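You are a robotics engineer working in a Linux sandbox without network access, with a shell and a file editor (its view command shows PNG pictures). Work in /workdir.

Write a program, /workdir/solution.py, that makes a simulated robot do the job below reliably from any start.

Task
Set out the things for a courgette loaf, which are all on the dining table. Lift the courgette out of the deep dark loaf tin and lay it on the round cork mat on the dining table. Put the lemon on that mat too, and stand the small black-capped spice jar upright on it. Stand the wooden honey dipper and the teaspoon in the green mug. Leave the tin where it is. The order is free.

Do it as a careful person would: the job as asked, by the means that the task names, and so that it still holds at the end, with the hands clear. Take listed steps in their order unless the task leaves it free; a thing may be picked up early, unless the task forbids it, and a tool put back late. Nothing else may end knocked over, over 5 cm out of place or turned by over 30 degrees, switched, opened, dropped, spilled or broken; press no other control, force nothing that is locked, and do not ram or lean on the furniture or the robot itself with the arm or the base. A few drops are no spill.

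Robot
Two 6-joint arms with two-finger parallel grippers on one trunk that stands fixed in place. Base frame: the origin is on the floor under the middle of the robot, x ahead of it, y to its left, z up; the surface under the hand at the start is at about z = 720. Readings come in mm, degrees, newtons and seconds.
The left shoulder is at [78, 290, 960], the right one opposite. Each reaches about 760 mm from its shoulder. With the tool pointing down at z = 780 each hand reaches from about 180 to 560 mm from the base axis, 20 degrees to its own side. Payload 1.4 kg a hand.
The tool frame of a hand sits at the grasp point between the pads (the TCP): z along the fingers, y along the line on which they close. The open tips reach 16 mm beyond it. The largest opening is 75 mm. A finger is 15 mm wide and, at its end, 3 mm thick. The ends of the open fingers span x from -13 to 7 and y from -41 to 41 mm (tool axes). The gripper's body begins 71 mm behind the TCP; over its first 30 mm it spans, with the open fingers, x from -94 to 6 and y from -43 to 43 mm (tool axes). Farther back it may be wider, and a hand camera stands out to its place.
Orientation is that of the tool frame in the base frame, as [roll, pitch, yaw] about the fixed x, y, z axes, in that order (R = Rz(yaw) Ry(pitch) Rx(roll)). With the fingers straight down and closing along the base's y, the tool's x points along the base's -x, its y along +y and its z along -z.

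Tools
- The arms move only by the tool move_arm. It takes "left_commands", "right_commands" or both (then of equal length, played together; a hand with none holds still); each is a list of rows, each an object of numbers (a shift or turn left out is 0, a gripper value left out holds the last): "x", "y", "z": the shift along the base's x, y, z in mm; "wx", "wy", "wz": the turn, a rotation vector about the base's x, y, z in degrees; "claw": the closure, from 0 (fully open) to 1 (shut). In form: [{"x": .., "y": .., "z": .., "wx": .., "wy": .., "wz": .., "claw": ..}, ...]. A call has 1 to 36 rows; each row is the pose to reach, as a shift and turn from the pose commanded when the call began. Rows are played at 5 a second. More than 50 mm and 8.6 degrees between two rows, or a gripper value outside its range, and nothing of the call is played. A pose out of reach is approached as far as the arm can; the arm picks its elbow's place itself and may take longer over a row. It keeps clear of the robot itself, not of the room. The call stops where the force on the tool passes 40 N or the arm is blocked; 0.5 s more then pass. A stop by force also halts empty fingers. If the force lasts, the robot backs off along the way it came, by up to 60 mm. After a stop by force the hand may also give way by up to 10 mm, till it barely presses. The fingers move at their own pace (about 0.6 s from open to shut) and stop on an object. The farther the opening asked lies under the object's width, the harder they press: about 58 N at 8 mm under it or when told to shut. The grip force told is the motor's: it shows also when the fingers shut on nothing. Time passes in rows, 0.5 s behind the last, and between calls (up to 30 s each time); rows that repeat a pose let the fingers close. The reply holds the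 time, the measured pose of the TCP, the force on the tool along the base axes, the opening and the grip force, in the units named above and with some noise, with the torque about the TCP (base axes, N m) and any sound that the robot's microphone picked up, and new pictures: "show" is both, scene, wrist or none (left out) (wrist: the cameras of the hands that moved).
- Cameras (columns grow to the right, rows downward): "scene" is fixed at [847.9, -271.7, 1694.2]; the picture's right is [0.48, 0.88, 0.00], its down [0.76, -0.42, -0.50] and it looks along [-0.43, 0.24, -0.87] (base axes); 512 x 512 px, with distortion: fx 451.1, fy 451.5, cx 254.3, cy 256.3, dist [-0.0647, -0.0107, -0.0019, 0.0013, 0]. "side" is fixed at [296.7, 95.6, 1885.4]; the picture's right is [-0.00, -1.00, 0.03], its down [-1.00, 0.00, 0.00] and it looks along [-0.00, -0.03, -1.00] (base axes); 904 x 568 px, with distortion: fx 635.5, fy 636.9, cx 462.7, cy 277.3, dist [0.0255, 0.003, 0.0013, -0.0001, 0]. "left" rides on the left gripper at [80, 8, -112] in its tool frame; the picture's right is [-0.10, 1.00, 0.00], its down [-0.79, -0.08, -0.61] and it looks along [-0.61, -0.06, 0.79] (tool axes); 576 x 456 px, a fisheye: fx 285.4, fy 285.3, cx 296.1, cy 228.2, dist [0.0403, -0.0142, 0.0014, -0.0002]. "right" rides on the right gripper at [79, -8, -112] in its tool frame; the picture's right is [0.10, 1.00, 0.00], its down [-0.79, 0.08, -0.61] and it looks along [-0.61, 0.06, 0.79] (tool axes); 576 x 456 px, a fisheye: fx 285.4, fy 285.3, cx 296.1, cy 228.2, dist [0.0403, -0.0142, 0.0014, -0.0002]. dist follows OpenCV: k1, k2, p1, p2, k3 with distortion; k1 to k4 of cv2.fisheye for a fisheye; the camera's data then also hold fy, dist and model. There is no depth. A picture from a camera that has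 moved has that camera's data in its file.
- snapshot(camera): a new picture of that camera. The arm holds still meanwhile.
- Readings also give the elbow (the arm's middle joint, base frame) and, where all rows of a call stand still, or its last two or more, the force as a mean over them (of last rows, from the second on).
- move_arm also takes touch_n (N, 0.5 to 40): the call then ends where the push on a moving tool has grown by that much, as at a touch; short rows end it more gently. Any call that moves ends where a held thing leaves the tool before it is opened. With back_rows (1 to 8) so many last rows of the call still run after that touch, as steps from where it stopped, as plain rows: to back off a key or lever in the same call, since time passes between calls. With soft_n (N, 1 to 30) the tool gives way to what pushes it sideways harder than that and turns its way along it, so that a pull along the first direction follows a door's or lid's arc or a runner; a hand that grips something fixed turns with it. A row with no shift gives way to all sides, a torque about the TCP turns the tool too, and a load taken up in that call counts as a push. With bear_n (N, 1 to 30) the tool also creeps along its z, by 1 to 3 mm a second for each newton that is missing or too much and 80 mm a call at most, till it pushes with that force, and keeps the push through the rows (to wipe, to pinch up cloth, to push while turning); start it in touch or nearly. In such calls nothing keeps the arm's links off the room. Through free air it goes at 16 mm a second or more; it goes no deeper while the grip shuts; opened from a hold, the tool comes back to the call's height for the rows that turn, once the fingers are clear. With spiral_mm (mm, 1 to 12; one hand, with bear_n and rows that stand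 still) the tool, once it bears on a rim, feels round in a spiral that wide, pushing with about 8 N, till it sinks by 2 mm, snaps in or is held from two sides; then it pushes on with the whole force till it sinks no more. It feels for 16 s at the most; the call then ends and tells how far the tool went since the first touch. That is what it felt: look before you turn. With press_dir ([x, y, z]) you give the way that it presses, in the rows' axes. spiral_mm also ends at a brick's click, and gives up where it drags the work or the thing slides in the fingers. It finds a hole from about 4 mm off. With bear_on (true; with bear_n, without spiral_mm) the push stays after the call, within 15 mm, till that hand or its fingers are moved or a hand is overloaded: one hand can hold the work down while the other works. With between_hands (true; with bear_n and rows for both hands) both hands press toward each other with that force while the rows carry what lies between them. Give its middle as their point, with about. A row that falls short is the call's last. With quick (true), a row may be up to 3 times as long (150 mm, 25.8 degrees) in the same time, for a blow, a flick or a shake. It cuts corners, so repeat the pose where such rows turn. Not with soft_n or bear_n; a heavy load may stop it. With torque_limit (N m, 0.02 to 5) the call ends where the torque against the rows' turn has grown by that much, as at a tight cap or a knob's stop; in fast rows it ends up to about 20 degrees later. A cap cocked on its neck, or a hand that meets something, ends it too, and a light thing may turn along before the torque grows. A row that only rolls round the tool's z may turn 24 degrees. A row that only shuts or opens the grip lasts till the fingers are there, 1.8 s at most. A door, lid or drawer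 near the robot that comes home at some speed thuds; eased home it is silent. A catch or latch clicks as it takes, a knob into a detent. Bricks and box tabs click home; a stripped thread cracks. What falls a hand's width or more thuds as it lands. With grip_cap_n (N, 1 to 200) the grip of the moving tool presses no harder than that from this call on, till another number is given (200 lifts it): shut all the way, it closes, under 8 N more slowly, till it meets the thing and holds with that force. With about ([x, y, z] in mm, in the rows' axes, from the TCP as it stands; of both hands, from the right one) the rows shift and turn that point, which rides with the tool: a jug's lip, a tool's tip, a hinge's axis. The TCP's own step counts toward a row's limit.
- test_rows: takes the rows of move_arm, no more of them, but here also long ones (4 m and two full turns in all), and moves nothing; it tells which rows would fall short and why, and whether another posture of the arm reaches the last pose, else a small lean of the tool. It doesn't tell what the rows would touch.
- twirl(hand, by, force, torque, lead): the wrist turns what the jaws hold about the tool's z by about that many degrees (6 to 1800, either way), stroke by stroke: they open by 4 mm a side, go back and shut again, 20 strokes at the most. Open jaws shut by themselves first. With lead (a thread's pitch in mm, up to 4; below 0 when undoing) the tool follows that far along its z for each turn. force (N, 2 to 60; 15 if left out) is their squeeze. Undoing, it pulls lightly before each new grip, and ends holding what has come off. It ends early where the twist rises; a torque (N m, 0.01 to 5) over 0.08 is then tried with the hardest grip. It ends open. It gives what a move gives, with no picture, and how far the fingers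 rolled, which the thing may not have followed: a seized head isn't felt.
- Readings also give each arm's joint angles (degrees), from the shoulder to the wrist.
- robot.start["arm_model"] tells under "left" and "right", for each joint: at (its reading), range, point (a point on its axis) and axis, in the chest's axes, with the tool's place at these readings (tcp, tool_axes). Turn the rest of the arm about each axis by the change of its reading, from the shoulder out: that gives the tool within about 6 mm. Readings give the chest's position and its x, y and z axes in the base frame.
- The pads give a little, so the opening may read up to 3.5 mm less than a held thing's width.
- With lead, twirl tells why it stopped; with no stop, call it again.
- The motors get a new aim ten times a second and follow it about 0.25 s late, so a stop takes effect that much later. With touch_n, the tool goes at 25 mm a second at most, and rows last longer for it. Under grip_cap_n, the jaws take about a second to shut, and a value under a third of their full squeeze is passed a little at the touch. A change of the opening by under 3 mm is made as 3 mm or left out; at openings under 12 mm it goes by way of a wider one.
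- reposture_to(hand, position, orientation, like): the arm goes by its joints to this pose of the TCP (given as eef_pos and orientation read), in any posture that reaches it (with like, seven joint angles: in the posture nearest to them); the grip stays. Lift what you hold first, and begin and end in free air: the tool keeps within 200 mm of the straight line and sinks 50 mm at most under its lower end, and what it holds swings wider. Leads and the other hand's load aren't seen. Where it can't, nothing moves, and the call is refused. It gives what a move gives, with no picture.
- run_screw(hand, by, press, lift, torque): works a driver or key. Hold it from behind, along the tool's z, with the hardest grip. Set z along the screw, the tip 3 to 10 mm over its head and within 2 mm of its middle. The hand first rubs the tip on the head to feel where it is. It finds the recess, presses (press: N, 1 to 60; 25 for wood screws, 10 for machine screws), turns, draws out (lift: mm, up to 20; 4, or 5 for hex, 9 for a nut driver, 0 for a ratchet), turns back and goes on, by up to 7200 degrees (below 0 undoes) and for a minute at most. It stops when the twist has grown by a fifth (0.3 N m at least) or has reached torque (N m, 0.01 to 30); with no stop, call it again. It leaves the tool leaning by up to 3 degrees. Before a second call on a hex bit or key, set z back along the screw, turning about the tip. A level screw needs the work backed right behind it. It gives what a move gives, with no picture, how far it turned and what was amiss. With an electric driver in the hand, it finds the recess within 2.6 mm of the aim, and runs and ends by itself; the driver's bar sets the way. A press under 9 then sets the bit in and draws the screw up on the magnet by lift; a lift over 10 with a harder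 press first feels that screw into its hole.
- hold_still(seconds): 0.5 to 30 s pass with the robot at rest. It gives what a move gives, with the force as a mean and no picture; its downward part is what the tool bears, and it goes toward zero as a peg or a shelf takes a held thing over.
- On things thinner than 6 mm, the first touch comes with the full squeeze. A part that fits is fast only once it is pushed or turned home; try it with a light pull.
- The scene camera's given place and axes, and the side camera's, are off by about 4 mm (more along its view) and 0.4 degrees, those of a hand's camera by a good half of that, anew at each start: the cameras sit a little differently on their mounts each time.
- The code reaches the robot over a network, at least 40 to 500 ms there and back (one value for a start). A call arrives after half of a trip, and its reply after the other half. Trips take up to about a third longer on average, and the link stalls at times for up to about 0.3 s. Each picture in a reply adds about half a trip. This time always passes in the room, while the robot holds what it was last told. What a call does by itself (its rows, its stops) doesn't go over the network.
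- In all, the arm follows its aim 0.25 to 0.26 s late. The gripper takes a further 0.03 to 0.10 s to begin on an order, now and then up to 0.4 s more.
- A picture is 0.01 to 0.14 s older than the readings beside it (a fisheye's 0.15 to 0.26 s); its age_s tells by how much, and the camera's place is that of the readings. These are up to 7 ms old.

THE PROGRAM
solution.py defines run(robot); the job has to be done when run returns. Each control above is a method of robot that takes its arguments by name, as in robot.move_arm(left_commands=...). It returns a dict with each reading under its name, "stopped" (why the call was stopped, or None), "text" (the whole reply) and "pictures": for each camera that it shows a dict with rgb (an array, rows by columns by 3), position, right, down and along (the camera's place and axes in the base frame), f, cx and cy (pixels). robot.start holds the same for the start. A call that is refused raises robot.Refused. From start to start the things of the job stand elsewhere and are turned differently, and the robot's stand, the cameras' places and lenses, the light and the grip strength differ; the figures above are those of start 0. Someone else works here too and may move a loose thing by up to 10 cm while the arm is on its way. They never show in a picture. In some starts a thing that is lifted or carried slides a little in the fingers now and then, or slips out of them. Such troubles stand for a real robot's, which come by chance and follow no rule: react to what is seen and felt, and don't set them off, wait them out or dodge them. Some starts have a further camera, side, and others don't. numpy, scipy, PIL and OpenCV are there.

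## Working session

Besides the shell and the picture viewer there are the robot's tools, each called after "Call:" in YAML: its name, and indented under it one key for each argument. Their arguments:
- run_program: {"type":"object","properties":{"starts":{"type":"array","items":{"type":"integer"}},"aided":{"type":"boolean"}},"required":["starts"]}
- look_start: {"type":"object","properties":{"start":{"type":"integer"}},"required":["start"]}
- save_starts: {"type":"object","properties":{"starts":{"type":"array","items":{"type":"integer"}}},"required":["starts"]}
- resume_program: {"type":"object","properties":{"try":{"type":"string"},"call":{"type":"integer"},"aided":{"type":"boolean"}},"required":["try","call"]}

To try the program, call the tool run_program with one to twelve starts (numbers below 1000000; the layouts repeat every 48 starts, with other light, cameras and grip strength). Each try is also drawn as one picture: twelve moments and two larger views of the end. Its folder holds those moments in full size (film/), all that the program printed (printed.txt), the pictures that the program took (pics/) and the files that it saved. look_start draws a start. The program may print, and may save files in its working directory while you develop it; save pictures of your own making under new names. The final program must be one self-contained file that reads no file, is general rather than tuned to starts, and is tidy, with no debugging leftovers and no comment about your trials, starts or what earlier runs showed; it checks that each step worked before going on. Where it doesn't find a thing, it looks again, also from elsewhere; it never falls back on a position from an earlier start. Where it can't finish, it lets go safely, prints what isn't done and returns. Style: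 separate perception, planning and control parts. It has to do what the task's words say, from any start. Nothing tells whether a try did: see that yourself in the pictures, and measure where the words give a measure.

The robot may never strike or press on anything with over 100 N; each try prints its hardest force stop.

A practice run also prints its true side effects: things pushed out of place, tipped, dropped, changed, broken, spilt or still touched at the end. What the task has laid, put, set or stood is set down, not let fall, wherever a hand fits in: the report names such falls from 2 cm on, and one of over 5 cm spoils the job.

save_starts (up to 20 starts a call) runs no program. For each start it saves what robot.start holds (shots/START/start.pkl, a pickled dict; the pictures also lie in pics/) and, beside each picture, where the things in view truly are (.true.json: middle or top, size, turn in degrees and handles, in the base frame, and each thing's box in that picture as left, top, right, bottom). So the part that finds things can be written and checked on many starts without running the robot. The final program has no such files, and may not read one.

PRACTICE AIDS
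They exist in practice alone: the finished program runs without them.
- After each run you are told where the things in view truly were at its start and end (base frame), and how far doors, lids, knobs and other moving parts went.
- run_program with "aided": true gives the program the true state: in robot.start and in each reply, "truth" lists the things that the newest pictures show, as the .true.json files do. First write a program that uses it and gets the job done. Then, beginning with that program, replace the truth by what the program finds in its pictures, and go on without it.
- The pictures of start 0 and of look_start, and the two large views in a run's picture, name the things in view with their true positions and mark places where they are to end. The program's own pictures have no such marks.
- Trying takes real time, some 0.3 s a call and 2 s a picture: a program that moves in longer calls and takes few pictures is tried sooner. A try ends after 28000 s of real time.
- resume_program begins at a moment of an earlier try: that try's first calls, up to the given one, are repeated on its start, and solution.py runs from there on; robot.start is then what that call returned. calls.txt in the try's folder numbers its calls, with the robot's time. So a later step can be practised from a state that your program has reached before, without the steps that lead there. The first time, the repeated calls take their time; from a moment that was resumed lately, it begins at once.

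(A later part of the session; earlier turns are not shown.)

```bash
cd /workdir/dev; ls; wc -l parts/*; cat build.sh; cat parts/p0_geometry.py
```

```text
a.png
all.txt
b.png
build.sh
colours.pkl
common.py
data.py
exp1.py
fit0.pkl
fit1.pkl
geo.py
load0.pkl
load1.pkl
m_scene0.png
m_scene1.png
m_side0.png
m_side1.png
mont.py
o1.txt
o2.txt
parts
parts_v1
probe1.py
probe2.py
probe3.py
probe4.py
probe_lib.py
reg.py
reg_004_start1.pkl
reg_005_start1.pkl
reg_006_start10.pkl
reg_007_start1.pkl
reg_007_start10.pkl
reg_007_start3.pkl
rep0.pkl
rep1.pkl
t1.py
t10.py
t11.py
t2.py
t20.py
t21.py
t22.py
t23.py
t24.py
t25.py
t26.py
t3.py
t30.py
t31.py
t32.py
t33.py
t34.py
t35.py
t36.py
t37.py
t38.py
t39.py
t4.py
t40.py
t41.py
t42.py
t43.py
t44.py
t45.py
t46.py
t47.py
t48.py
t49.py
t5.py
t50.py
t6.py
t7.py
t8.py
t9.py
tb.py
tb2.py
tc.py
tp.py
vw.py
   456 parts/p0_geometry.py
   317 parts/p1a_calibration.py
    33 parts/p1b_masks.py
    70 parts/p1c_stub.py
   450 parts/p1c_things.py
   414 parts/p2_planning.py
   152 parts/p3_control.py
   289 parts/p4_job.py
   130 parts/z_log.py
  2311 total
#!/bin/bash
# usage: build.sh stub|dev|final
cd /workdir/dev/parts
case $1 in
 stub) cat p0_geometry.py p1a_calibration.py p1b_masks.py p1c_stub.py p2_planning.py p3_control.py p4_job.py z_log.py;;
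 dev) cat p0_geometry.py p1a_calibration.py p1b_masks.py p1c_things.py p2_planning.py p3_control.py p4_job.py z_log.py;;
 final) cat p0_geometry.py p1a_calibration.py p1b_masks.py p1c_things.py p2_planning.py p3_control.py p4_job.py;;
esac > /workdir/solution.py
python3 -m py_compile /workdir/solution.py && wc /workdir/solution.py
"""Set out the things for a courgette loaf.

The file has five parts: geometry (rotations, cameras, the arm, the shapes of
the things), perception (where the hands and the things truly are), planning
(grasps, places and paths), control (driving an arm) and the job itself.
Lengths are in mm, angles in degrees, all in the robot's base frame.
"""
import copy
from contextlib import suppress
from dataclasses import dataclass, replace

import cv2
import numpy as np
from scipy.optimize import minimize
from scipy.spatial.transform import Rotation

# ----------------------------------------------------------------------------
# Geometry
# ----------------------------------------------------------------------------

X, Y, Z = np.eye(3)
TABLE_Z = 720.0
MAT_Z = 726.0
MAT_RADIUS = 180.0


def dot(a, b):
    return np.einsum("...i,...i", a, b)


def length(v):
    return np.sqrt(dot(v, v))


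def unit(v):
    v = np.asarray(v, float)
    return v / np.maximum(length(v), 1e-9)[..., None]


def rotation(vector):
    """Rotation matrices of rotation vectors."""
    vector = np.asarray(vector, float)
    matrices = Rotation.from_rotvec(vector.reshape(-1, 3), degrees=True).as_matrix()
    return matrices.reshape(vector.shape[:-1] + (3, 3))


def turn(axis, angle):
    return rotation(axis * np.asarray(angle, float)[..., None])


def rotation_vector(matrix):
    return Rotation.from_matrix(matrix).as_rotvec(degrees=True)


def apply(matrix, v):
    return (matrix @ np.asarray(v, float)[..., None])[..., 0]


def transposed(matrix):
    return np.swapaxes(matrix, -1, -2)


def heading(angle):
    angle = np.radians(angle)
    return np.stack([np.cos(angle), np.sin(angle), np.zeros_like(angle)], -1)


def azimuth(v):
    return np.degrees(np.arctan2(v[..., 1], v[..., 0]))


def angle_between(a, b):
    return np.degrees(np.arccos(np.clip(dot(unit(a), unit(b)), -1, 1)))


def grid(*values):
    """Every combination of the values, as one flat array for each argument."""
    return [g.ravel() for g in np.meshgrid(*[np.asarray(v, float) for v in values], indexing="ij")]


def circle(centre, radius, z, count):
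    """Points of a level circle and their outward normals."""
    normals = heading(np.arange(count) * 360.0 / count)
    return np.array([centre[0], centre[1], z]) + radius * normals, normals


@dataclass
class Pose:
    """A position and an orientation, or arrays of them."""
    p: np.ndarray
    R: np.ndarray

    def __getitem__(self, index):
        return Pose(self.p[index], self.R[index])

    def __mul__(self, other):
        return Pose(self.p + apply(self.R, other.p), self.R @ other.R)

    def inverse(self):
        return Pose(-apply(transposed(self.R), self.p), transposed(self.R))

    def shifted(self, shift):
        p = self.p + shift
        return Pose(p, np.broadcast_to(self.R, p.shape + (3,)))

    def nudged(self, change):
        """Shifted and turned a little (three values each), along its own axes."""
        return self * Pose(change[:3], rotation(change[3:]))

    def place(self, points):
        """Points given in this frame, in the base frame."""
        return self.p[..., None, :] + points @ transposed(self.R)

    def towards(self, other, parts):
        """Poses on the straight way to another pose."""
        parts = np.asarray(parts, float)[:, None]
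        swing = rotation_vector(other.R @ self.R.T)
        return Pose(self.p + parts * (other.p - self.p), rotation(parts * swing) @ self.R)


class Camera:
    """A picture with its lens and its pose."""

    def __init__(self, picture):
        self.rgb = np.asarray(picture["rgb"])
        axes = np.array([picture["right"], picture["down"], picture["along"]], float).T
        self.pose = Pose(np.array(picture["position"], float), Rotation.from_matrix(axes).as_matrix())
        self.focal = np.array([picture["f"], picture.get("fy", picture["f"])], float)
        self.middle = np.array([picture["cx"], picture["cy"]], float)
        self.dist = np.append(np.array(picture.get("dist", []), float), np.zeros(5))[:5]
        self.fisheye = picture.get("model") == "fisheye"

    def at(self, pose):
        moved = copy.copy(self)
        moved.pose = pose
        return moved

    def reduced(self, scale):
        small = copy.copy(self)
        small.rgb = cv2.resize(self.rgb, None, fx=scale, fy=scale, interpolation=cv2.INTER_AREA)
        small.focal, small.middle = scale * self.focal, scale * (self.middle + 0.5) - 0.5
        return small

    def window(self, centre, size, scale):
        """A square part of the picture, magnified, and the function that cuts it from a like image."""
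        shift = (size - 1) / 2 - scale * centre
        warp = np.column_stack([scale * np.eye(2), shift])
        part = copy.copy(self)
        part.rgb = cv2.warpAffine(cv2.GaussianBlur(self.rgb, (0, 0), 0.4 / min(scale, 1)), warp, (size, size),
                                  borderMode=cv2.BORDER_REPLICATE)
        part.focal, part.middle = scale * self.focal, scale * self.middle + shift
        return part, lambda mask: cv2.warpAffine(mask.astype(np.float32), warp, (size, size)) > 0.99

    def _fisheye_gain(self, angle):
        k, a = self.dist, angle * angle
        return 1 + a * (k[0] + a * (k[1] + a * (k[2] + a * k[3])))

    def _distorted(self, x, y):
        k1, k2, p1, p2, k3 = self.dist
        r = np.minimum(x * x + y * y, 1.5)
        gain = 1 + r * (k1 + r * (k2 + r * k3))
        return np.stack([x * gain + 2 * p1 * x * y + p2 * (r + 2 * x * x),
                         y * gain + 2 * p2 * x * y + p1 * (r + 2 * y * y)], -1)

    def project(self, points):
        local = (points - self.pose.p) @ self.pose.R
        if self.fisheye:
            radius = length(local[..., :2]) + 1e-9
            angle = np.arctan2(radius, local[..., 2])
            flat = local[..., :2] * (angle * self._fisheye_gain(np.minimum(angle, 1.6)) / radius)[..., None]
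        else:
            depth = np.maximum(local[..., 2], 1.0)
            flat = self._distorted(local[..., 0] / depth, local[..., 1] / depth)
        return flat * self.focal + self.middle

    def rays(self, pixels):
        flat = (np.asarray(pixels, float) - self.middle) / self.focal
        if self.fisheye:
            radius = angle = length(flat) + 1e-9
            for _ in range(4):
                angle = radius / self._fisheye_gain(angle)
            local = np.concatenate([flat * (np.sin(angle) / radius)[..., None], np.cos(angle)[..., None]], -1)
        else:
            ideal = flat
            for _ in range(6):
                ideal = ideal + flat - self._distorted(ideal[..., 0], ideal[..., 1])
            local = unit(np.concatenate([ideal, np.ones_like(ideal[..., :1])], -1))
        return local @ self.pose.R.T

    def on_plane(self, pixels, z):
        """Where the pixels' rays meet a level plane; far away if they miss it."""
        rays = self.rays(pixels)
        return self.pose.p + rays * ((z - self.pose.p[2]) / np.minimum(rays[..., 2], -1e-3))[..., None]

    def shows(self, pixels, border=3):
        height, width = self.rgb.shape[:2]
        inside = ((pixels >= border) & (pixels <= np.array([width, height]) - 1 - border)).all(-1)
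        if self.fisheye:
            inside &= length((pixels - self.middle) / self.focal) < 1.06
        return inside

    def pixels(self):
        height, width = self.rgb.shape[:2]
        return np.stack(np.meshgrid(np.arange(width), np.arange(height)), -1).astype(float)


# The arm. Its joints are azimuth, shoulder, elbow, wrist pitch, wrist yaw and
# roll, counted alike on both sides; at zero it points straight up.
SIDE = {"left": 1, "right": -1}
SHOULDER_OFFSET = 20.0
UPPER_ARM = 264.0
FOREARM = np.array([-60.0, 0.0, 245.0])
WRIST_LINK = 74.0
WRIST_TO_TCP = np.array([44.0, 0.0, 166.3])
JOINT_LOW = np.array([-145.0, -85.0, 27.0, -87.0, -75.0, -117.0])
JOINT_HIGH = np.array([145.0, 115.0, 165.0, 87.0, 75.0, 117.0])
FULL_OPENING = 75.0


class Linkage:
    """An arm's links on its base, which may be a little off its nominal place."""

    def __init__(self, side, base_error=np.zeros(6)):
        self.side = side
        self.base = Pose(np.array([60.0, 300.0 * SIDE[side], 960.0]), np.eye(3)).nudged(base_error)

    def frames(self, q):
        """The elbow, the frame behind the wrist's pitch joint, and the tool."""
        frame = self.base.R @ turn(Z, q[..., 0])
        shoulder = self.base.p + SHOULDER_OFFSET * frame[..., 0]
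        elbow = shoulder + UPPER_ARM * (frame @ turn(Y, q[..., 1]))[..., 2]
        wrist = Pose(elbow + frame @ turn(Y, q[..., 1] + q[..., 2]) @ FOREARM, frame @ turn(Y, q[..., 1:4].sum(-1)))
        axes = wrist.R @ turn(X, q[..., 4]) @ turn(Z, q[..., 5])
        return elbow, wrist, Pose(wrist.p + WRIST_LINK * wrist.R[..., 2] + axes @ WRIST_TO_TCP, axes)

    def tool(self, q):
        return self.frames(q)[2]

    def joints(self, tool):
        """Inverse kinematics with the elbow up; NaN where the pose is out of reach."""
        tool = self.base.inverse() * tool
        centre = tool.p - tool.R @ WRIST_TO_TCP
        swing = np.arctan2(centre[..., 1], centre[..., 0])
        outward = heading(np.degrees(swing))
        fingers = tool.R[..., 2]
        pitch = np.arctan2(dot(fingers, outward), fingers[..., 2]) % (2 * np.pi)
        yaw = np.arcsin(np.clip(-dot(fingers, np.cross(Z, outward)), -1, 1))
        yaw_axis = outward * np.cos(pitch)[..., None] - Z * np.sin(pitch)[..., None]
        roll = np.arctan2(-dot(yaw_axis, tool.R[..., 1]), dot(yaw_axis, tool.R[..., 0]))
        out = length(centre[..., :2]) - SHOULDER_OFFSET - WRIST_LINK * np.sin(pitch)
        up = centre[..., 2] - WRIST_LINK * np.cos(pitch)
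        forearm = length(FOREARM)
        cosine = (out ** 2 + up ** 2 - UPPER_ARM ** 2 - forearm ** 2) / (2 * UPPER_ARM * forearm)
        bend = np.arccos(np.where(np.abs(cosine) <= 1, cosine, np.nan))
        shoulder = np.arctan2(out, up) - np.arctan2(forearm * np.sin(bend), UPPER_ARM + forearm * np.cos(bend))
        elbow = bend - np.arctan2(FOREARM[0], FOREARM[2])
        return np.degrees(np.stack([swing, shoulder, elbow, pitch - shoulder - elbow, yaw, roll], -1))

    def torques(self, q, load):
        """Roughly what each joint bears, in N m, with a load in kg."""
        elbow, wrist, tool = self.frames(q + np.vstack([np.zeros(6), np.eye(6)]))
        hand = tool.p + tool.R @ np.array([-40.0, 0.0, -110.0])
        moment = (1.2 * elbow + wrist.p + 1.1 * hand + load * tool.p)[:, 2]
        return (moment[1:] - moment[0]) * 9.81e-3 / np.radians(1)

    def balls(self, q):
        """Centres and radii of balls that cover the hand's body, the wrist and the forearm."""
        elbow, wrist, tool = self.frames(q)
        body = body_balls(self.side)
        motors = np.array([[-45, 0, WRIST_LINK, 40], [-72, 0, WRIST_LINK, 40], [0, 0, 35, 42], [0, 0, 0, 52]])
        forearm = elbow[..., None, :] + np.array([[0.3], [0.55], [0.8]]) * (wrist.p - elbow)[..., None, :]
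        centres = np.concatenate([tool.place(body[:, :3]), wrist.place(motors[:, :3]), forearm], -2)
        return centres, np.concatenate([body[:, 3], motors[:, 3], [55.0] * 3])


NOMINAL = {side: Linkage(side) for side in SIDE}

# A finger, from its tip back: z, the least and greatest x, and its thickness.
FINGER_SECTIONS = np.array([[16, -6, 4, 2.5], [0, -20, 6, 4], [-12, -29, 6, 6], [-30, -43, 6, 13],
                            [-42, -52, 6, 19], [-53, -94, 6, 23], [-68, -94, 6, 23]], float)


def finger_corners(opening, sign):
    """The corners of one finger's sections, in the tool frame."""
    return np.array([[(x, sign * (opening / 2 + y), z) for x in (back, front) for y in (0, thickness)]
                     for z, back, front, thickness in FINGER_SECTIONS])


def _finger_cover():
    """Balls (x, y, z, radius) that cover one finger of a shut hand."""
    balls = []
    for z in (14, 7, 0, -9, -18, -28, -40):
        back, front, thickness = (np.interp(-z, -FINGER_SECTIONS[:, 0], FINGER_SECTIONS[:, k]) for k in (1, 2, 3))
        radius = max(thickness / 2, 1.5)
        balls += [(x, thickness / 2, z, radius) for x in np.linspace(back + radius, front - radius, 2 if z > -9 else 3)]
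    return np.array(balls + [(x, 11.5, -61, 12.5) for x in (-4, -24, -44, -64, -84)])


FINGER_COVER = _finger_cover()


def finger_balls(opening):
    """Centres in the tool frame and radii of balls that cover both fingers."""
    one = FINGER_COVER[:, :3] + np.asarray(opening, float)[..., None, None] / 2 * Y
    return np.concatenate([one, one * [1, -1, 1]], -2), np.tile(FINGER_COVER[:, 3], 2)


def body_balls(side):
    """Balls that cover the rest of the hand and its camera."""
    balls = [(x, y, -83, 17) for x in (-8, -32, -56, -80) for y in (-29, 0, 29)]
    balls += [(-44, 0, z, 34) for z in (-112, -139, -166)]
    balls += [(x, 8 * SIDE[side], -120, radius) for x, radius in ((5, 10), (30, 10), (55, 10), (84, 19))]
    return np.array(balls, float)


# The things, as outlines turned about their axis: (place along it, radius).
OUTLINES = {name: np.array(outline, float) for name, outline in {
    "courgette": [(-104, 11), (-98, 19.5), (-70, 23.5), (0, 21.5), (55, 19.5), (78, 15.5), (91, 9.5), (104, 5)],
    "lemon": [(-39, 5), (-31, 17), (-22, 23.8), (-11, 27.6), (0, 28.8), (11, 27.6), (22, 23.8), (31, 17), (39, 5)],
    "orange": [(-35, 8), (-29, 22), (-17, 33.5), (0, 38), (17, 33.5), (29, 22), (35, 8)],
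    "jar": [(-42.5, 21), (9, 22), (23, 16), (25.5, 18.5), (42.5, 18.5)],
    "dipper": [(-70, 2), (-64, 4.2), (22, 3.6), (35, 8), (39, 11), (57, 11.5), (66, 5.5), (70, 2)],
    "spoon": [(-70, 3), (-64, 4.4), (20, 2.3), (27, 5), (35, 12), (47, 14.8), (60, 12), (70, 4)],
    "mug": [(-44, 36), (-38, 37.5), (44, 38)],
    "mat": [(-3, MAT_RADIUS), (3, MAT_RADIUS)],
}.items()}
UTENSILS = ("spoon", "dipper")
TIN_RIM = np.array([125.0, 65.0, 35.0])
TIN_BOTTOM = TABLE_Z + 4
TIN_FLOOR = np.array([100.0, 42.0])
TIN_FLARE = np.array([15.0, 13.0])
MUG_INNER_RADIUS = 34.5
MUG_FLOOR = TABLE_Z + 6
MUG_RIM = TABLE_Z + 88
MUG_HANDLE = np.array([[28, 48, 9], [24, 64, 9], [10, 71, 9], [-6, 71, 9], [-22, 62, 9]], float)
BEAM_CENTRE = np.array([46.5, 0.0, 828.5])
BEAM_HALF = np.array([120.0, 431.0, 30.0])


@dataclass
class Thing:
    """A thing's middle, its axis and a direction across it: that of the mug's
    handle, or of the width of the spoon's bowl or of the tin."""
    name: str
    centre: np.ndarray
    axis: np.ndarray
    across: np.ndarray

    @classmethod
    def at(cls, name, frame):
        return cls(name, frame.p, frame.R[:, 0], frame.R[:, 1])

    @property
    def outline(self):
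        return OUTLINES[self.name]

    @property
    def upright(self):
        return self.axis[2] > 0.9

    @property
    def size(self):
        """The radius of a ball round it."""
        return {"tin": length(TIN_RIM), "mug": 88.0}.get(self.name) or length(self.outline).max()

    def radius_at(self, along):
        return np.interp(along, *self.outline.T)

    def frame(self):
        return Pose(self.centre, np.stack([self.axis, self.across, np.cross(self.axis, self.across)], -1))

    def moved(self, pose):
        """This thing, given in the pose's frame, in the base frame."""
        return Thing.at(self.name, pose * self.frame())

    def ends(self):
        return self.centre + np.outer(self.outline[[0, -1], 0], self.axis)

    def balls(self):
        """Balls (place along the axis, radius) that fill the thing."""
        end = self.outline[-1, 0]
        along = np.linspace(-end, end, 15)[1:-1]
        return along, np.minimum(self.radius_at(along), end - np.abs(along) + 2)

    def lowest(self):
        along, radius = self.outline.T
        if self.name == "spoon":
            radius = radius * 0.45
        return (self.centre[2] + along * self.axis[2] - radius * length(self.axis[:2])).min()

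    def highest(self):
        if self.name == "tin":
            return self.centre[2] + TIN_RIM[2]
        along, radius = self.outline.T
        return (self.centre[2] + along * self.axis[2] + radius * length(self.axis[:2])).max()

    def resting(self, z):
        return replace(self, centre=self.centre + Z * (z - self.lowest()))

    def distance(self, points):
        """How far the points are outside the thing."""
        if self.name == "tin":
            local = np.abs((points - self.centre) @ self.frame().R)
            height = points[..., 2] - TIN_BOTTOM
            hollow = (TIN_FLOOR + TIN_FLARE * (height / 66)[..., None] - local[..., :2]).min(-1)
            return np.maximum(box_distance(local - TIN_RIM), np.minimum(hollow, height))
        along = (points - self.centre) @ self.axis
        across = np.sqrt(np.maximum(dot(points - self.centre, points - self.centre) - along ** 2, 0))
        radial = across - self.radius_at(along)
        if self.name == "mug":
            radial = np.maximum(radial, MUG_INNER_RADIUS - across)
        distance = box_distance(np.stack([radial, np.abs(along) - self.outline[-1, 0]], -1))
        if self.name == "mug":
            for up, out, radius in MUG_HANDLE:
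                distance = np.minimum(distance, length(points - self.centre - up * Z - out * self.across) - radius)
        return distance


@dataclass
class Capsule:
    """A rounded rod."""
    first: np.ndarray
    last: np.ndarray
    radius: float

    def distance(self, points):
        way = self.last - self.first
        part = np.clip((points - self.first) @ way / (way @ way), 0, 1)
        return length(points - self.first - part[..., None] * way) - self.radius


def box_distance(excess):
    return length(np.maximum(excess, 0)) + np.minimum(excess.max(-1), 0)


def behind_box(eye, points, centre, half):
    """Whether a box stands between the eye and the points."""
    way = points - eye + 1e-9
    first, second = ((centre + sign * half - eye) / way for sign in (-1, 1))
    enters, leaves = np.minimum(first, second).max(-1), np.maximum(first, second).min(-1)
    return (enters < leaves) & (enters < 1) & (leaves > 0)


def behind_beam(eye, points):
    return behind_box(eye, points, BEAM_CENTRE, BEAM_HALF - 1)


def lying(name, xy, direction, z=TABLE_Z):
    """A thing at rest on its side; the dipper's thick head lifts that end."""
    axis = unit(heading(direction) + (0.068 if name == "dipper" else 0.0) * Z)
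    thing = Thing(name, np.array([xy[0], xy[1], z + TIN_RIM[2]]), axis, heading(direction + 90))
    return thing if name == "tin" else thing.resting(z)


def standing(name, xy, direction=0.0, z=TABLE_Z):
    return Thing(name, np.array([xy[0], xy[1], z]), Z, heading(direction)).resting(z)
```

```bash
cd /workdir/dev; cat parts/p1a_calibration.py parts/p1b_masks.py
```

```text
# ----------------------------------------------------------------------------
# Perception: where the cameras and the hands truly are
# ----------------------------------------------------------------------------

TABLE_RADIUS = 567.0
PATCH = 16


def blur(image, sigma):
    return cv2.GaussianBlur(image, (0, 0), sigma)


def grown(mask, pixels):
    """The mask widened, or narrowed if pixels is negative."""
    kernel = np.ones((2 * abs(pixels) + 1,) * 2, np.uint8)
    return (cv2.dilate if pixels > 0 else cv2.erode)(mask.astype(np.uint8), kernel) > 0


def sample(image, pixels):
    flat = np.asarray(pixels, np.float32).reshape(-1, pixels.shape[-2], 2)
    if not flat.size:
        return np.zeros(pixels.shape[:-1], np.float32)
    return cv2.remap(np.asarray(image, np.float32), flat, None, cv2.INTER_LINEAR).reshape(pixels.shape[:-1])


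def masked_blur(image, mask, sigma):
    weight = mask.astype(np.float32)
    return blur(image * weight, sigma) / (blur(weight, sigma) + 1e-4)


def log_grey(rgb):
    return np.log(rgb.astype(np.float32).mean(-1) + 5)


def log_colours(rgb, sigma):
    """Brightness, red against green and blue against green, as logarithms."""
    logs = np.log(blur(rgb.astype(np.float32), sigma) + 5)
    return np.stack([logs.mean(-1), logs[..., 0] - logs[..., 1], logs[..., 2] - logs[..., 1]], -1)


def bare_marble(rgb, table):
    """Those of the table's pixels that show nothing but its top, and their colour."""
    colours = log_colours(rgb, 1.0)
    if table.sum() < 200:
        return np.zeros_like(table), np.array([4.8, 0.0, 0.03])
    light = colours[..., 0]
    white = np.median(colours[table & (light >= np.median(light[table]))], 0)
    smooth = np.abs(blur(light, 0.7) - blur(light, 2.0)) < 0.035
    bare = table & smooth & (length(colours[..., 1:] - white[1:]) < 0.09) & (light > white[0] - 0.9)
    return grown(grown(bare, -3), 2), white


def texture(grey, mask, sigma):
    """The fine pattern within the mask, brought to an even contrast."""
    pattern = (masked_blur(grey, mask, sigma) - masked_blur(grey, mask, 7)) * mask
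    return pattern / np.sqrt(blur(pattern * pattern, 10) + 0.006 ** 2)


def find_disc(camera, inside, radius, z):
    """The centre of the level disc that covers a mask best, refined on the picture's edges."""
    x, y = np.meshgrid(np.arange(-400.0, 1800, 8), np.arange(-1200.0, 1200, 8))
    pixels = camera.project(np.stack([x, y, np.full_like(x, z)], -1))
    votes = (2 * sample(inside, pixels) - 1) * camera.shows(pixels)
    span = 8 * np.arange(-(radius // 8) - 6, radius // 8 + 7)
    away = np.hypot(*np.meshgrid(span, span))
    kernel = np.where(away < radius, 1.0, np.where(away < radius + 45, -1.5, 0.0))
    best = cv2.filter2D(votes, -1, kernel, borderType=cv2.BORDER_CONSTANT).argmax()
    centres = np.column_stack(grid(x.flat[best] + np.arange(-24, 25, 2), y.flat[best] + np.arange(-24, 25, 2), [0]))
    rim, normals = circle((0, 0), radius, z, 150)
    inner, outer = (camera.project(centres[:, None] + rim + side * normals) for side in (-4, 4))
    grey = blur(log_grey(camera.rgb), 1.5)
    step = np.abs(sample(grey, inner) - sample(grey, outer)) * camera.shows(inner) * camera.shows(outer)
    return centres[np.minimum(step, 0.25).sum(-1).argmax(), :2]


def find_mat_and_table(camera):
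    """The middle of the round patch of cork, and that of the round top on which it lies."""
    colours = log_colours(camera.rgb, 2.0)
    warmth = colours[..., 1] - colours[..., 2]
    warmth = warmth - np.percentile(warmth, 15)
    mat = find_disc(camera, (warmth > 0.22) & (warmth < 0.7), MAT_RADIUS - 3, MAT_Z)
    from_mat = length(camera.on_plane(camera.pixels(), MAT_Z)[..., :2] - mat)
    white = bare_marble(camera.rgb, (from_mat > MAT_RADIUS + 10) & (from_mat < MAT_RADIUS + 50))[1]
    marble = (length(colours[..., 1:] - white[1:]) < 0.055) & (colours[..., 0] > white[0] - 0.5)
    return mat, find_disc(camera, marble | (from_mat < MAT_RADIUS + 10), TABLE_RADIUS, TABLE_Z)


class Calibration:
    """A Kalman filter for the errors of the arms' readings and of the cameras' places.

    The scene camera's picture serves as a map of the table top. Each picture
    of a hand's camera is matched to that map, by the pattern of the marble and
    the cork and by the rims of the table and the mat."""

    ARM_SPREADS = {"offset": [1.0, 1.2, 1.5, 3.5, 2.5, 2.5], "gain": [0.3] * 6,
                   "sag": [0.01, 0.1, 0.2, 0.6, 0.5, 0.4], "wander": [0.1, 0.1, 0.12, 0.25, 0.25, 0.3],
                   "base": [11, 9, 8, 0.5, 1.1, 0.2], "mount": [2.0, 2.0, 2.4, 0.22, 0.22, 0.22]}
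    USUAL_JOINTS = np.array([0.0, 20.0, 100.0, 30.0, 0.0, 0.0])

    def __init__(self):
        spreads = {"scene": [4, 4, 6, 0.4, 0.4, 0.4], "table": [8, 8, 8], "mat": [6, 6]}
        spreads.update({(side, part): spread for side in SIDE for part, spread in self.ARM_SPREADS.items()})
        ends = np.cumsum([len(spread) for spread in spreads.values()])
        self.slots = {key: np.arange(end - len(spread), end) for (key, spread), end in zip(spreads.items(), ends)}
        self.state = np.zeros(ends[-1])
        self.covariance = np.diag(np.concatenate(list(spreads.values())) ** 2)
        self.load = dict.fromkeys(SIDE, 0.0)
        self.last_joints = dict.fromkeys(SIDE, self.USUAL_JOINTS)
        self.map = None

    def part(self, key, state=None):
        return (self.state if state is None else state)[self.slots[key]]

    def _likeness(self, side, q):
        return np.exp(-(length(q - self.last_joints[side]) / 40) ** 2)

    def _error_terms(self, side, q):
        return {"offset": 1.0, "gain": (q - self.USUAL_JOINTS) / 50, "wander": self._likeness(side, q),
                "sag": NOMINAL[side].torques(q, self.load[side])}

    def joint_error(self, side, q):
        """What has to be added to the joints' readings."""
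        return sum(term * self.part((side, name)) for name, term in self._error_terms(side, q).items())

    def linkage(self, side, state=None):
        return Linkage(side, self.part((side, "base"), state))

    def scene_camera(self, camera, state=None):
        return camera.at(camera.pose.nudged(self.part("scene", state)))

    def hand_camera(self, side, camera, q, state=None, terms=None):
        terms = terms or self._error_terms(side, q)
        error = sum(term * self.part((side, name), state) for name, term in terms.items())
        return camera.at(self.linkage(side, state).tool(q + error) * self.mounted(side, camera, q, state).pose)

    def mounted(self, side, camera, q, state=None):
        """A hand's camera in the frame of its tool."""
        given = NOMINAL[side].tool(q).inverse() * camera.pose
        return camera.at(given.nudged(self.part((side, "mount"), state)))

    def edge_room(self, xy):
        table = self.part("table")
        return table[2] - length(xy - table[:2])

    def ground(self, camera, state=None):
        """For each pixel, the point of the table or the mat behind it, and masks of these two."""
        pixels = camera.pixels()
        rays = camera.rays(pixels)
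        step = rays / np.minimum(rays[..., 2:], -1e-3)
        points, cork = (camera.pose.p + step * (z - camera.pose.p[2]) for z in (TABLE_Z, MAT_Z))
        from_mat = length(cork[..., :2] - self.part("mat", state))
        seen = camera.shows(pixels) & (rays[..., 2] < -0.25) & ~behind_beam(camera.pose.p, points)
        mat = seen & (from_mat < MAT_RADIUS - 20)
        table = seen & (from_mat > MAT_RADIUS + 8) & (self.edge_room(points[..., :2]) > 10)
        points[mat] = cork[mat]
        return points, table, mat

    def take_map(self, camera, hidden):
        """Finds the table and the mat in the scene camera's picture and keeps it as the map."""
        mat, table = find_mat_and_table(camera)
        self.state[self.slots["table"]] = [*table, TABLE_RADIUS]
        self.state[self.slots["mat"]] = mat
        self._filter(lambda state: self.scene_camera(camera, state), hidden, ["scene"])
        _, table, mat = self.ground(self.scene_camera(camera))
        self.map = camera, log_grey(camera.rgb), (bare_marble(camera.rgb, table & ~hidden)[0] | mat) & ~hidden

    def register(self, side, camera, q, hidden):
        """Learns from a picture of a hand's camera. Tells whether it matched the map."""
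        wander, kept = self.slots[side, "wander"], 0.9 * self._likeness(side, q)
        self.state[wander] *= kept
        self.covariance[wander] *= kept
        self.covariance[:, wander] *= kept
        self.covariance[wander, wander] += (1 - kept ** 2) * np.square(self.ARM_SPREADS["wander"])
        self.last_joints[side] = q
        terms = self._error_terms(side, q)
        scale = np.clip((camera.pose.p[2] - TABLE_Z) / 330, 0.4, 1)
        camera = camera.reduced(scale)
        hidden = cv2.resize(hidden.astype(np.float32), None, fx=scale, fy=scale, interpolation=cv2.INTER_AREA) > 0
        return self._filter(lambda state: self.hand_camera(side, camera, q, state, terms), hidden,
                            ["scene"] + [(side, part) for part in self.ARM_SPREADS])

    def _rims(self, state, eye):
        """Points on the rims of the table and the mat and on the beam's front edges, with their normals."""
        table = self.part("table", state)
        beam = BEAM_CENTRE + BEAM_HALF * np.column_stack(grid([1], np.linspace(-0.95, 0.95, 30), [-1, 1]))
        mat, outward = circle(self.part("mat", state), MAT_RADIUS, MAT_Z, 60)
        mat[:, 2] -= 3 + 3 * np.tanh(dot(eye - mat, outward) / 30)
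        rims = circle(table, table[2], TABLE_Z, 240), (mat, outward), (beam, np.tile(X, (len(beam), 1)))
        return np.vstack([rim[0] for rim in rims]), np.vstack([rim[1] for rim in rims])

    def _rim_cues(self, camera, state, hidden, reach):
        """Which points of the rims are in view, their normals in the picture, and
        how strong an edge lies at each step along these."""
        points, outward = self._rims(state, camera.pose.p)
        pixels = camera.project(points)
        tangents = unit(camera.project(points + np.cross(Z, outward)) - pixels)
        covered = (sample(grown(hidden, 3), pixels) > 0) | behind_beam(camera.pose.p, points)
        shown = np.flatnonzero(camera.shows(pixels, 6) & ~covered)
        normals = tangents[shown, ::-1] * [1, -1]
        grey = blur(camera.rgb.astype(np.float32).mean(-1), 0.8 + reach / 30)
        profile = sample(grey, pixels[shown, None] + np.arange(-reach - 1, reach + 2)[:, None] * normals[:, None])
        return shown, normals, np.abs(profile[:, 2:] - profile[:, :-2]) / (profile.mean(-1, keepdims=True) + 5)

    def _patch_cues(self, camera, state, hidden, reach):
        """Patches of the map (pixel and height), the directions in which each has a
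        pattern, and how well it matches the picture at each shift."""
        patches, firmness, scores = [], [], []
        if self.map is not None:
            map_camera, map_grey, map_mask = self.map
            points, table, mat = self.ground(camera, state)
            source = self.scene_camera(map_camera, state).project(points)
            known = (sample(map_mask, source) > 0.99) & (table | mat)
            bare, white = bare_marble(camera.rgb, grown(table | mat, reach) & ~hidden)
            warmth = (log_colours(camera.rgb, 1.5) - white) @ np.array([0, 1, -1])
            bare |= grown((warmth > 0.15) & (warmth < 0.6) & grown(mat, reach) & ~hidden, -4)
            margin = PATCH + reach
            expected = np.pad(texture(sample(map_grey, source), known, 1.0), PATCH)
            seen = np.pad(texture(log_grey(camera.rgb), bare, 1.5), margin)
            step = 8 + len(hidden) // 38
            for row, column in 8 + step * np.argwhere((known & bare)[8::step, 8::step]):
                patch = expected[row:row + 2 * PATCH + 1, column:column + 2 * PATCH + 1]
                if (patch * patch).mean() > 0.2:
                    window = seen[row:row + 2 * margin + 1, column:column + 2 * margin + 1]
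                    scores.append(cv2.matchTemplate(window, patch, cv2.TM_CCORR) / patch.size)
                    slopes = np.reshape(np.gradient(patch)[::-1], (2, -1))
                    tensor = slopes @ slopes.T
                    firmness.append(np.linalg.cholesky(2 * tensor / np.trace(tensor) + 1e-6 * np.eye(2)).T)
                    patches.append([*source[row, column], points[row, column, 2]])
        return (np.reshape(patches, (-1, 3)), np.reshape(firmness, (-1, 2, 2)),
                np.reshape(scores, (-1, 2 * reach + 1, 2 * reach + 1)))

    def _pixel_slopes(self, camera_for, state, slots, rims, patches):
        """How the rim points and the patches move in the picture with each value of the state."""
        def pixels(state):
            camera = camera_for(state)
            points = self._rims(state, camera.pose.p)[0][rims]
            if len(patches):
                on_table = self.scene_camera(self.map[0], state).on_plane(patches[:, :2], patches[:, 2])
                points = np.vstack([points, on_table])
            return camera.project(points)

        middle = pixels(state)
        slopes = np.zeros(middle.shape + state.shape)
        for slot in slots:
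            slopes[..., slot] = (pixels(state + 0.01 * (np.arange(len(state)) == slot)) - middle) / 0.01
        return slopes[:len(rims)], slopes[len(rims):]

    def _modes(self, slopes):
        """The six likely changes of the state that move the picture most."""
        root = np.linalg.cholesky(self.covariance)
        return root @ np.linalg.svd(slopes.reshape(-1, len(root)) @ root, full_matrices=False)[2][:6].T

    def _search(self, rim_slopes, edges, patch_slopes, scores, reach):
        """The change of the state under which most cues agree, by guided random sampling."""
        modes = self._modes(np.vstack([rim_slopes, patch_slopes.reshape(-1, len(self.state))]))
        edges = 0.4 * np.minimum(edges / 0.08, 1)
        random, mean, covariance = np.random.default_rng(0), np.zeros(6), 1.3 * np.eye(6)
        for count in [5000] + [1200] * 7:
            draws = random.multivariate_normal(mean, covariance, count)
            along, shifts = (np.clip(np.rint(slopes @ modes @ draws.T).astype(int) + reach, 0, 2 * reach)
                             for slopes in (rim_slopes, patch_slopes))
            value = (np.take_along_axis(edges, along, 1).sum(0) - 0.3 * dot(draws, draws)
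                     + scores[np.arange(len(scores))[:, None], shifts[:, 1], shifts[:, 0]].sum(0))
            best = draws[np.argsort(-value)[:60]]
            mean, covariance = best[:15].mean(0), 1.5 * np.cov(best.T)
        return modes @ best[0]

    def _filter(self, camera_for, hidden, parts):
        slots = np.concatenate([self.slots[key] for key in parts + ["table", "mat"]])
        state, information = self.state, np.linalg.inv(self.covariance)
        rims = self._rim_cues(camera_for(state), state, hidden, 1)[0]
        slopes = self._pixel_slopes(camera_for, state, slots, rims, np.zeros((0, 3)))[0]
        spread = np.sqrt(dot(slopes @ self.covariance, slopes).sum(-1))
        first = int(np.clip(2.5 * np.median(spread), 5, 48)) if len(rims) else 8
        for reach in [first, 6, 4] if first > 8 else [first, 4]:
            camera = camera_for(state)
            rims, normals, edges = self._rim_cues(camera, state, hidden, reach)
            patches, firmness, scores = self._patch_cues(camera, state, hidden, reach)
            if len(rims) + 2 * len(patches) < 20:
                return False
            rim_slopes, patch_slopes = self._pixel_slopes(camera_for, state, slots, rims, patches)
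            rim_slopes = np.einsum("ni,nik->nk", normals, rim_slopes)
            if reach > 8:
                state = state + self._search(rim_slopes, edges, patch_slopes, scores, reach)
                continue
            rim_shifts, rim_found = peaks(edges, 0.05)
            patch_shifts, patch_found = peaks(scores, 0.15)
            slopes = np.vstack([rim_slopes[rim_found], *(firmness @ patch_slopes)[patch_found]])
            shifts = np.append(rim_shifts[rim_found], apply(firmness, patch_shifts[:, ::-1])[patch_found])
            shifts, misses = shifts + slopes @ (state - self.state), shifts
            for scale in (3.0, 2.0, 1.2, 1.0, 1.0):
                weighted = slopes.T / (1 + (misses / scale) ** 2) / 2.0 ** 2
                covariance = np.linalg.inv(information + weighted @ slopes)
                change = covariance @ weighted @ shifts
                misses = shifts - slopes @ change
            state = self.state + change
        agreeing = (np.abs(misses) < 1.2).sum()
        if agreeing < max(0.4 * (len(rims) + 2 * len(patches)), 50 if first > 20 else 15):
            return False
        self.state, self.covariance = state, (covariance + covariance.T) / 2
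        return True


def peaks(scores, least):
    """For each row or square of scores, where its peak lies from its middle, and whether it has one."""
    count, shape = len(scores), np.array(scores.shape[1:])
    best = np.column_stack(np.unravel_index(scores.reshape(count, shape.prod()).argmax(1), shape))
    inner = np.clip(best, 1, shape - 2)

    def at(places):
        return scores[(np.arange(count), *places.T)]

    fine = [(at(inner - step) - at(inner + step)) / (2 * (at(inner - step) + at(inner + step)) - 4 * at(inner) - 1e-9)
            for step in np.eye(len(shape), dtype=int)]
    return inner + np.column_stack(fine) - shape // 2, (best == inner).all(1) & (at(best) > least)


def fill(mask, pixels, value=1):
    """Fills the convex hull of the pixels."""
    corners = np.rint(np.clip(pixels, -2000, 2000) * 16).astype(np.int32).reshape(-1, 2)
    cv2.fillConvexPoly(mask, cv2.convexHull(corners), value, cv2.LINE_8, 4)


def hand_mask(mounted, opening):
    """What its own hand hides from a camera, given in the tool's frame."""
    mask = np.zeros(mounted.rgb.shape[:2], np.uint8)
    for sign in (-1, 1):
        sections = mounted.project(finger_corners(opening, sign))
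        for pair in zip(sections, sections[1:]):
            fill(mask, np.array(pair))
    mask[int(mounted.project(np.array([6.0, 0.0, -56.0]))[1]):] = 1
    return grown(mask, 4)


def arms_mask(camera, arms):
    """What the arms (linkage, joints and opening) hide from a camera."""
    mask = np.zeros(camera.rgb.shape[:2], np.uint8)
    for linkage, q, opening in arms:
        elbow, wrist, tool = linkage.frames(q)
        centres, radii = linkage.balls(q)
        links = np.vstack([np.linspace(linkage.base.p, elbow, 6), np.linspace(elbow, wrist.p, 6)])
        centres, radii = np.vstack([centres, links]), np.append(radii, [55.0] * len(links))
        sizes = camera.focal[0] * radii / np.maximum((centres - camera.pose.p) @ camera.pose.R[:, 2], 60)
        for pixel, size in zip(np.clip(camera.project(centres), -2000, 2000), sizes):
            cv2.circle(mask, (round(pixel[0]), round(pixel[1])), int(size) + 2, 1, -1)
        for sign in (-1, 1):
            fill(mask, camera.project(tool.place(finger_corners(opening, sign).reshape(-1, 3))))
    return grown(mask, 1)
```

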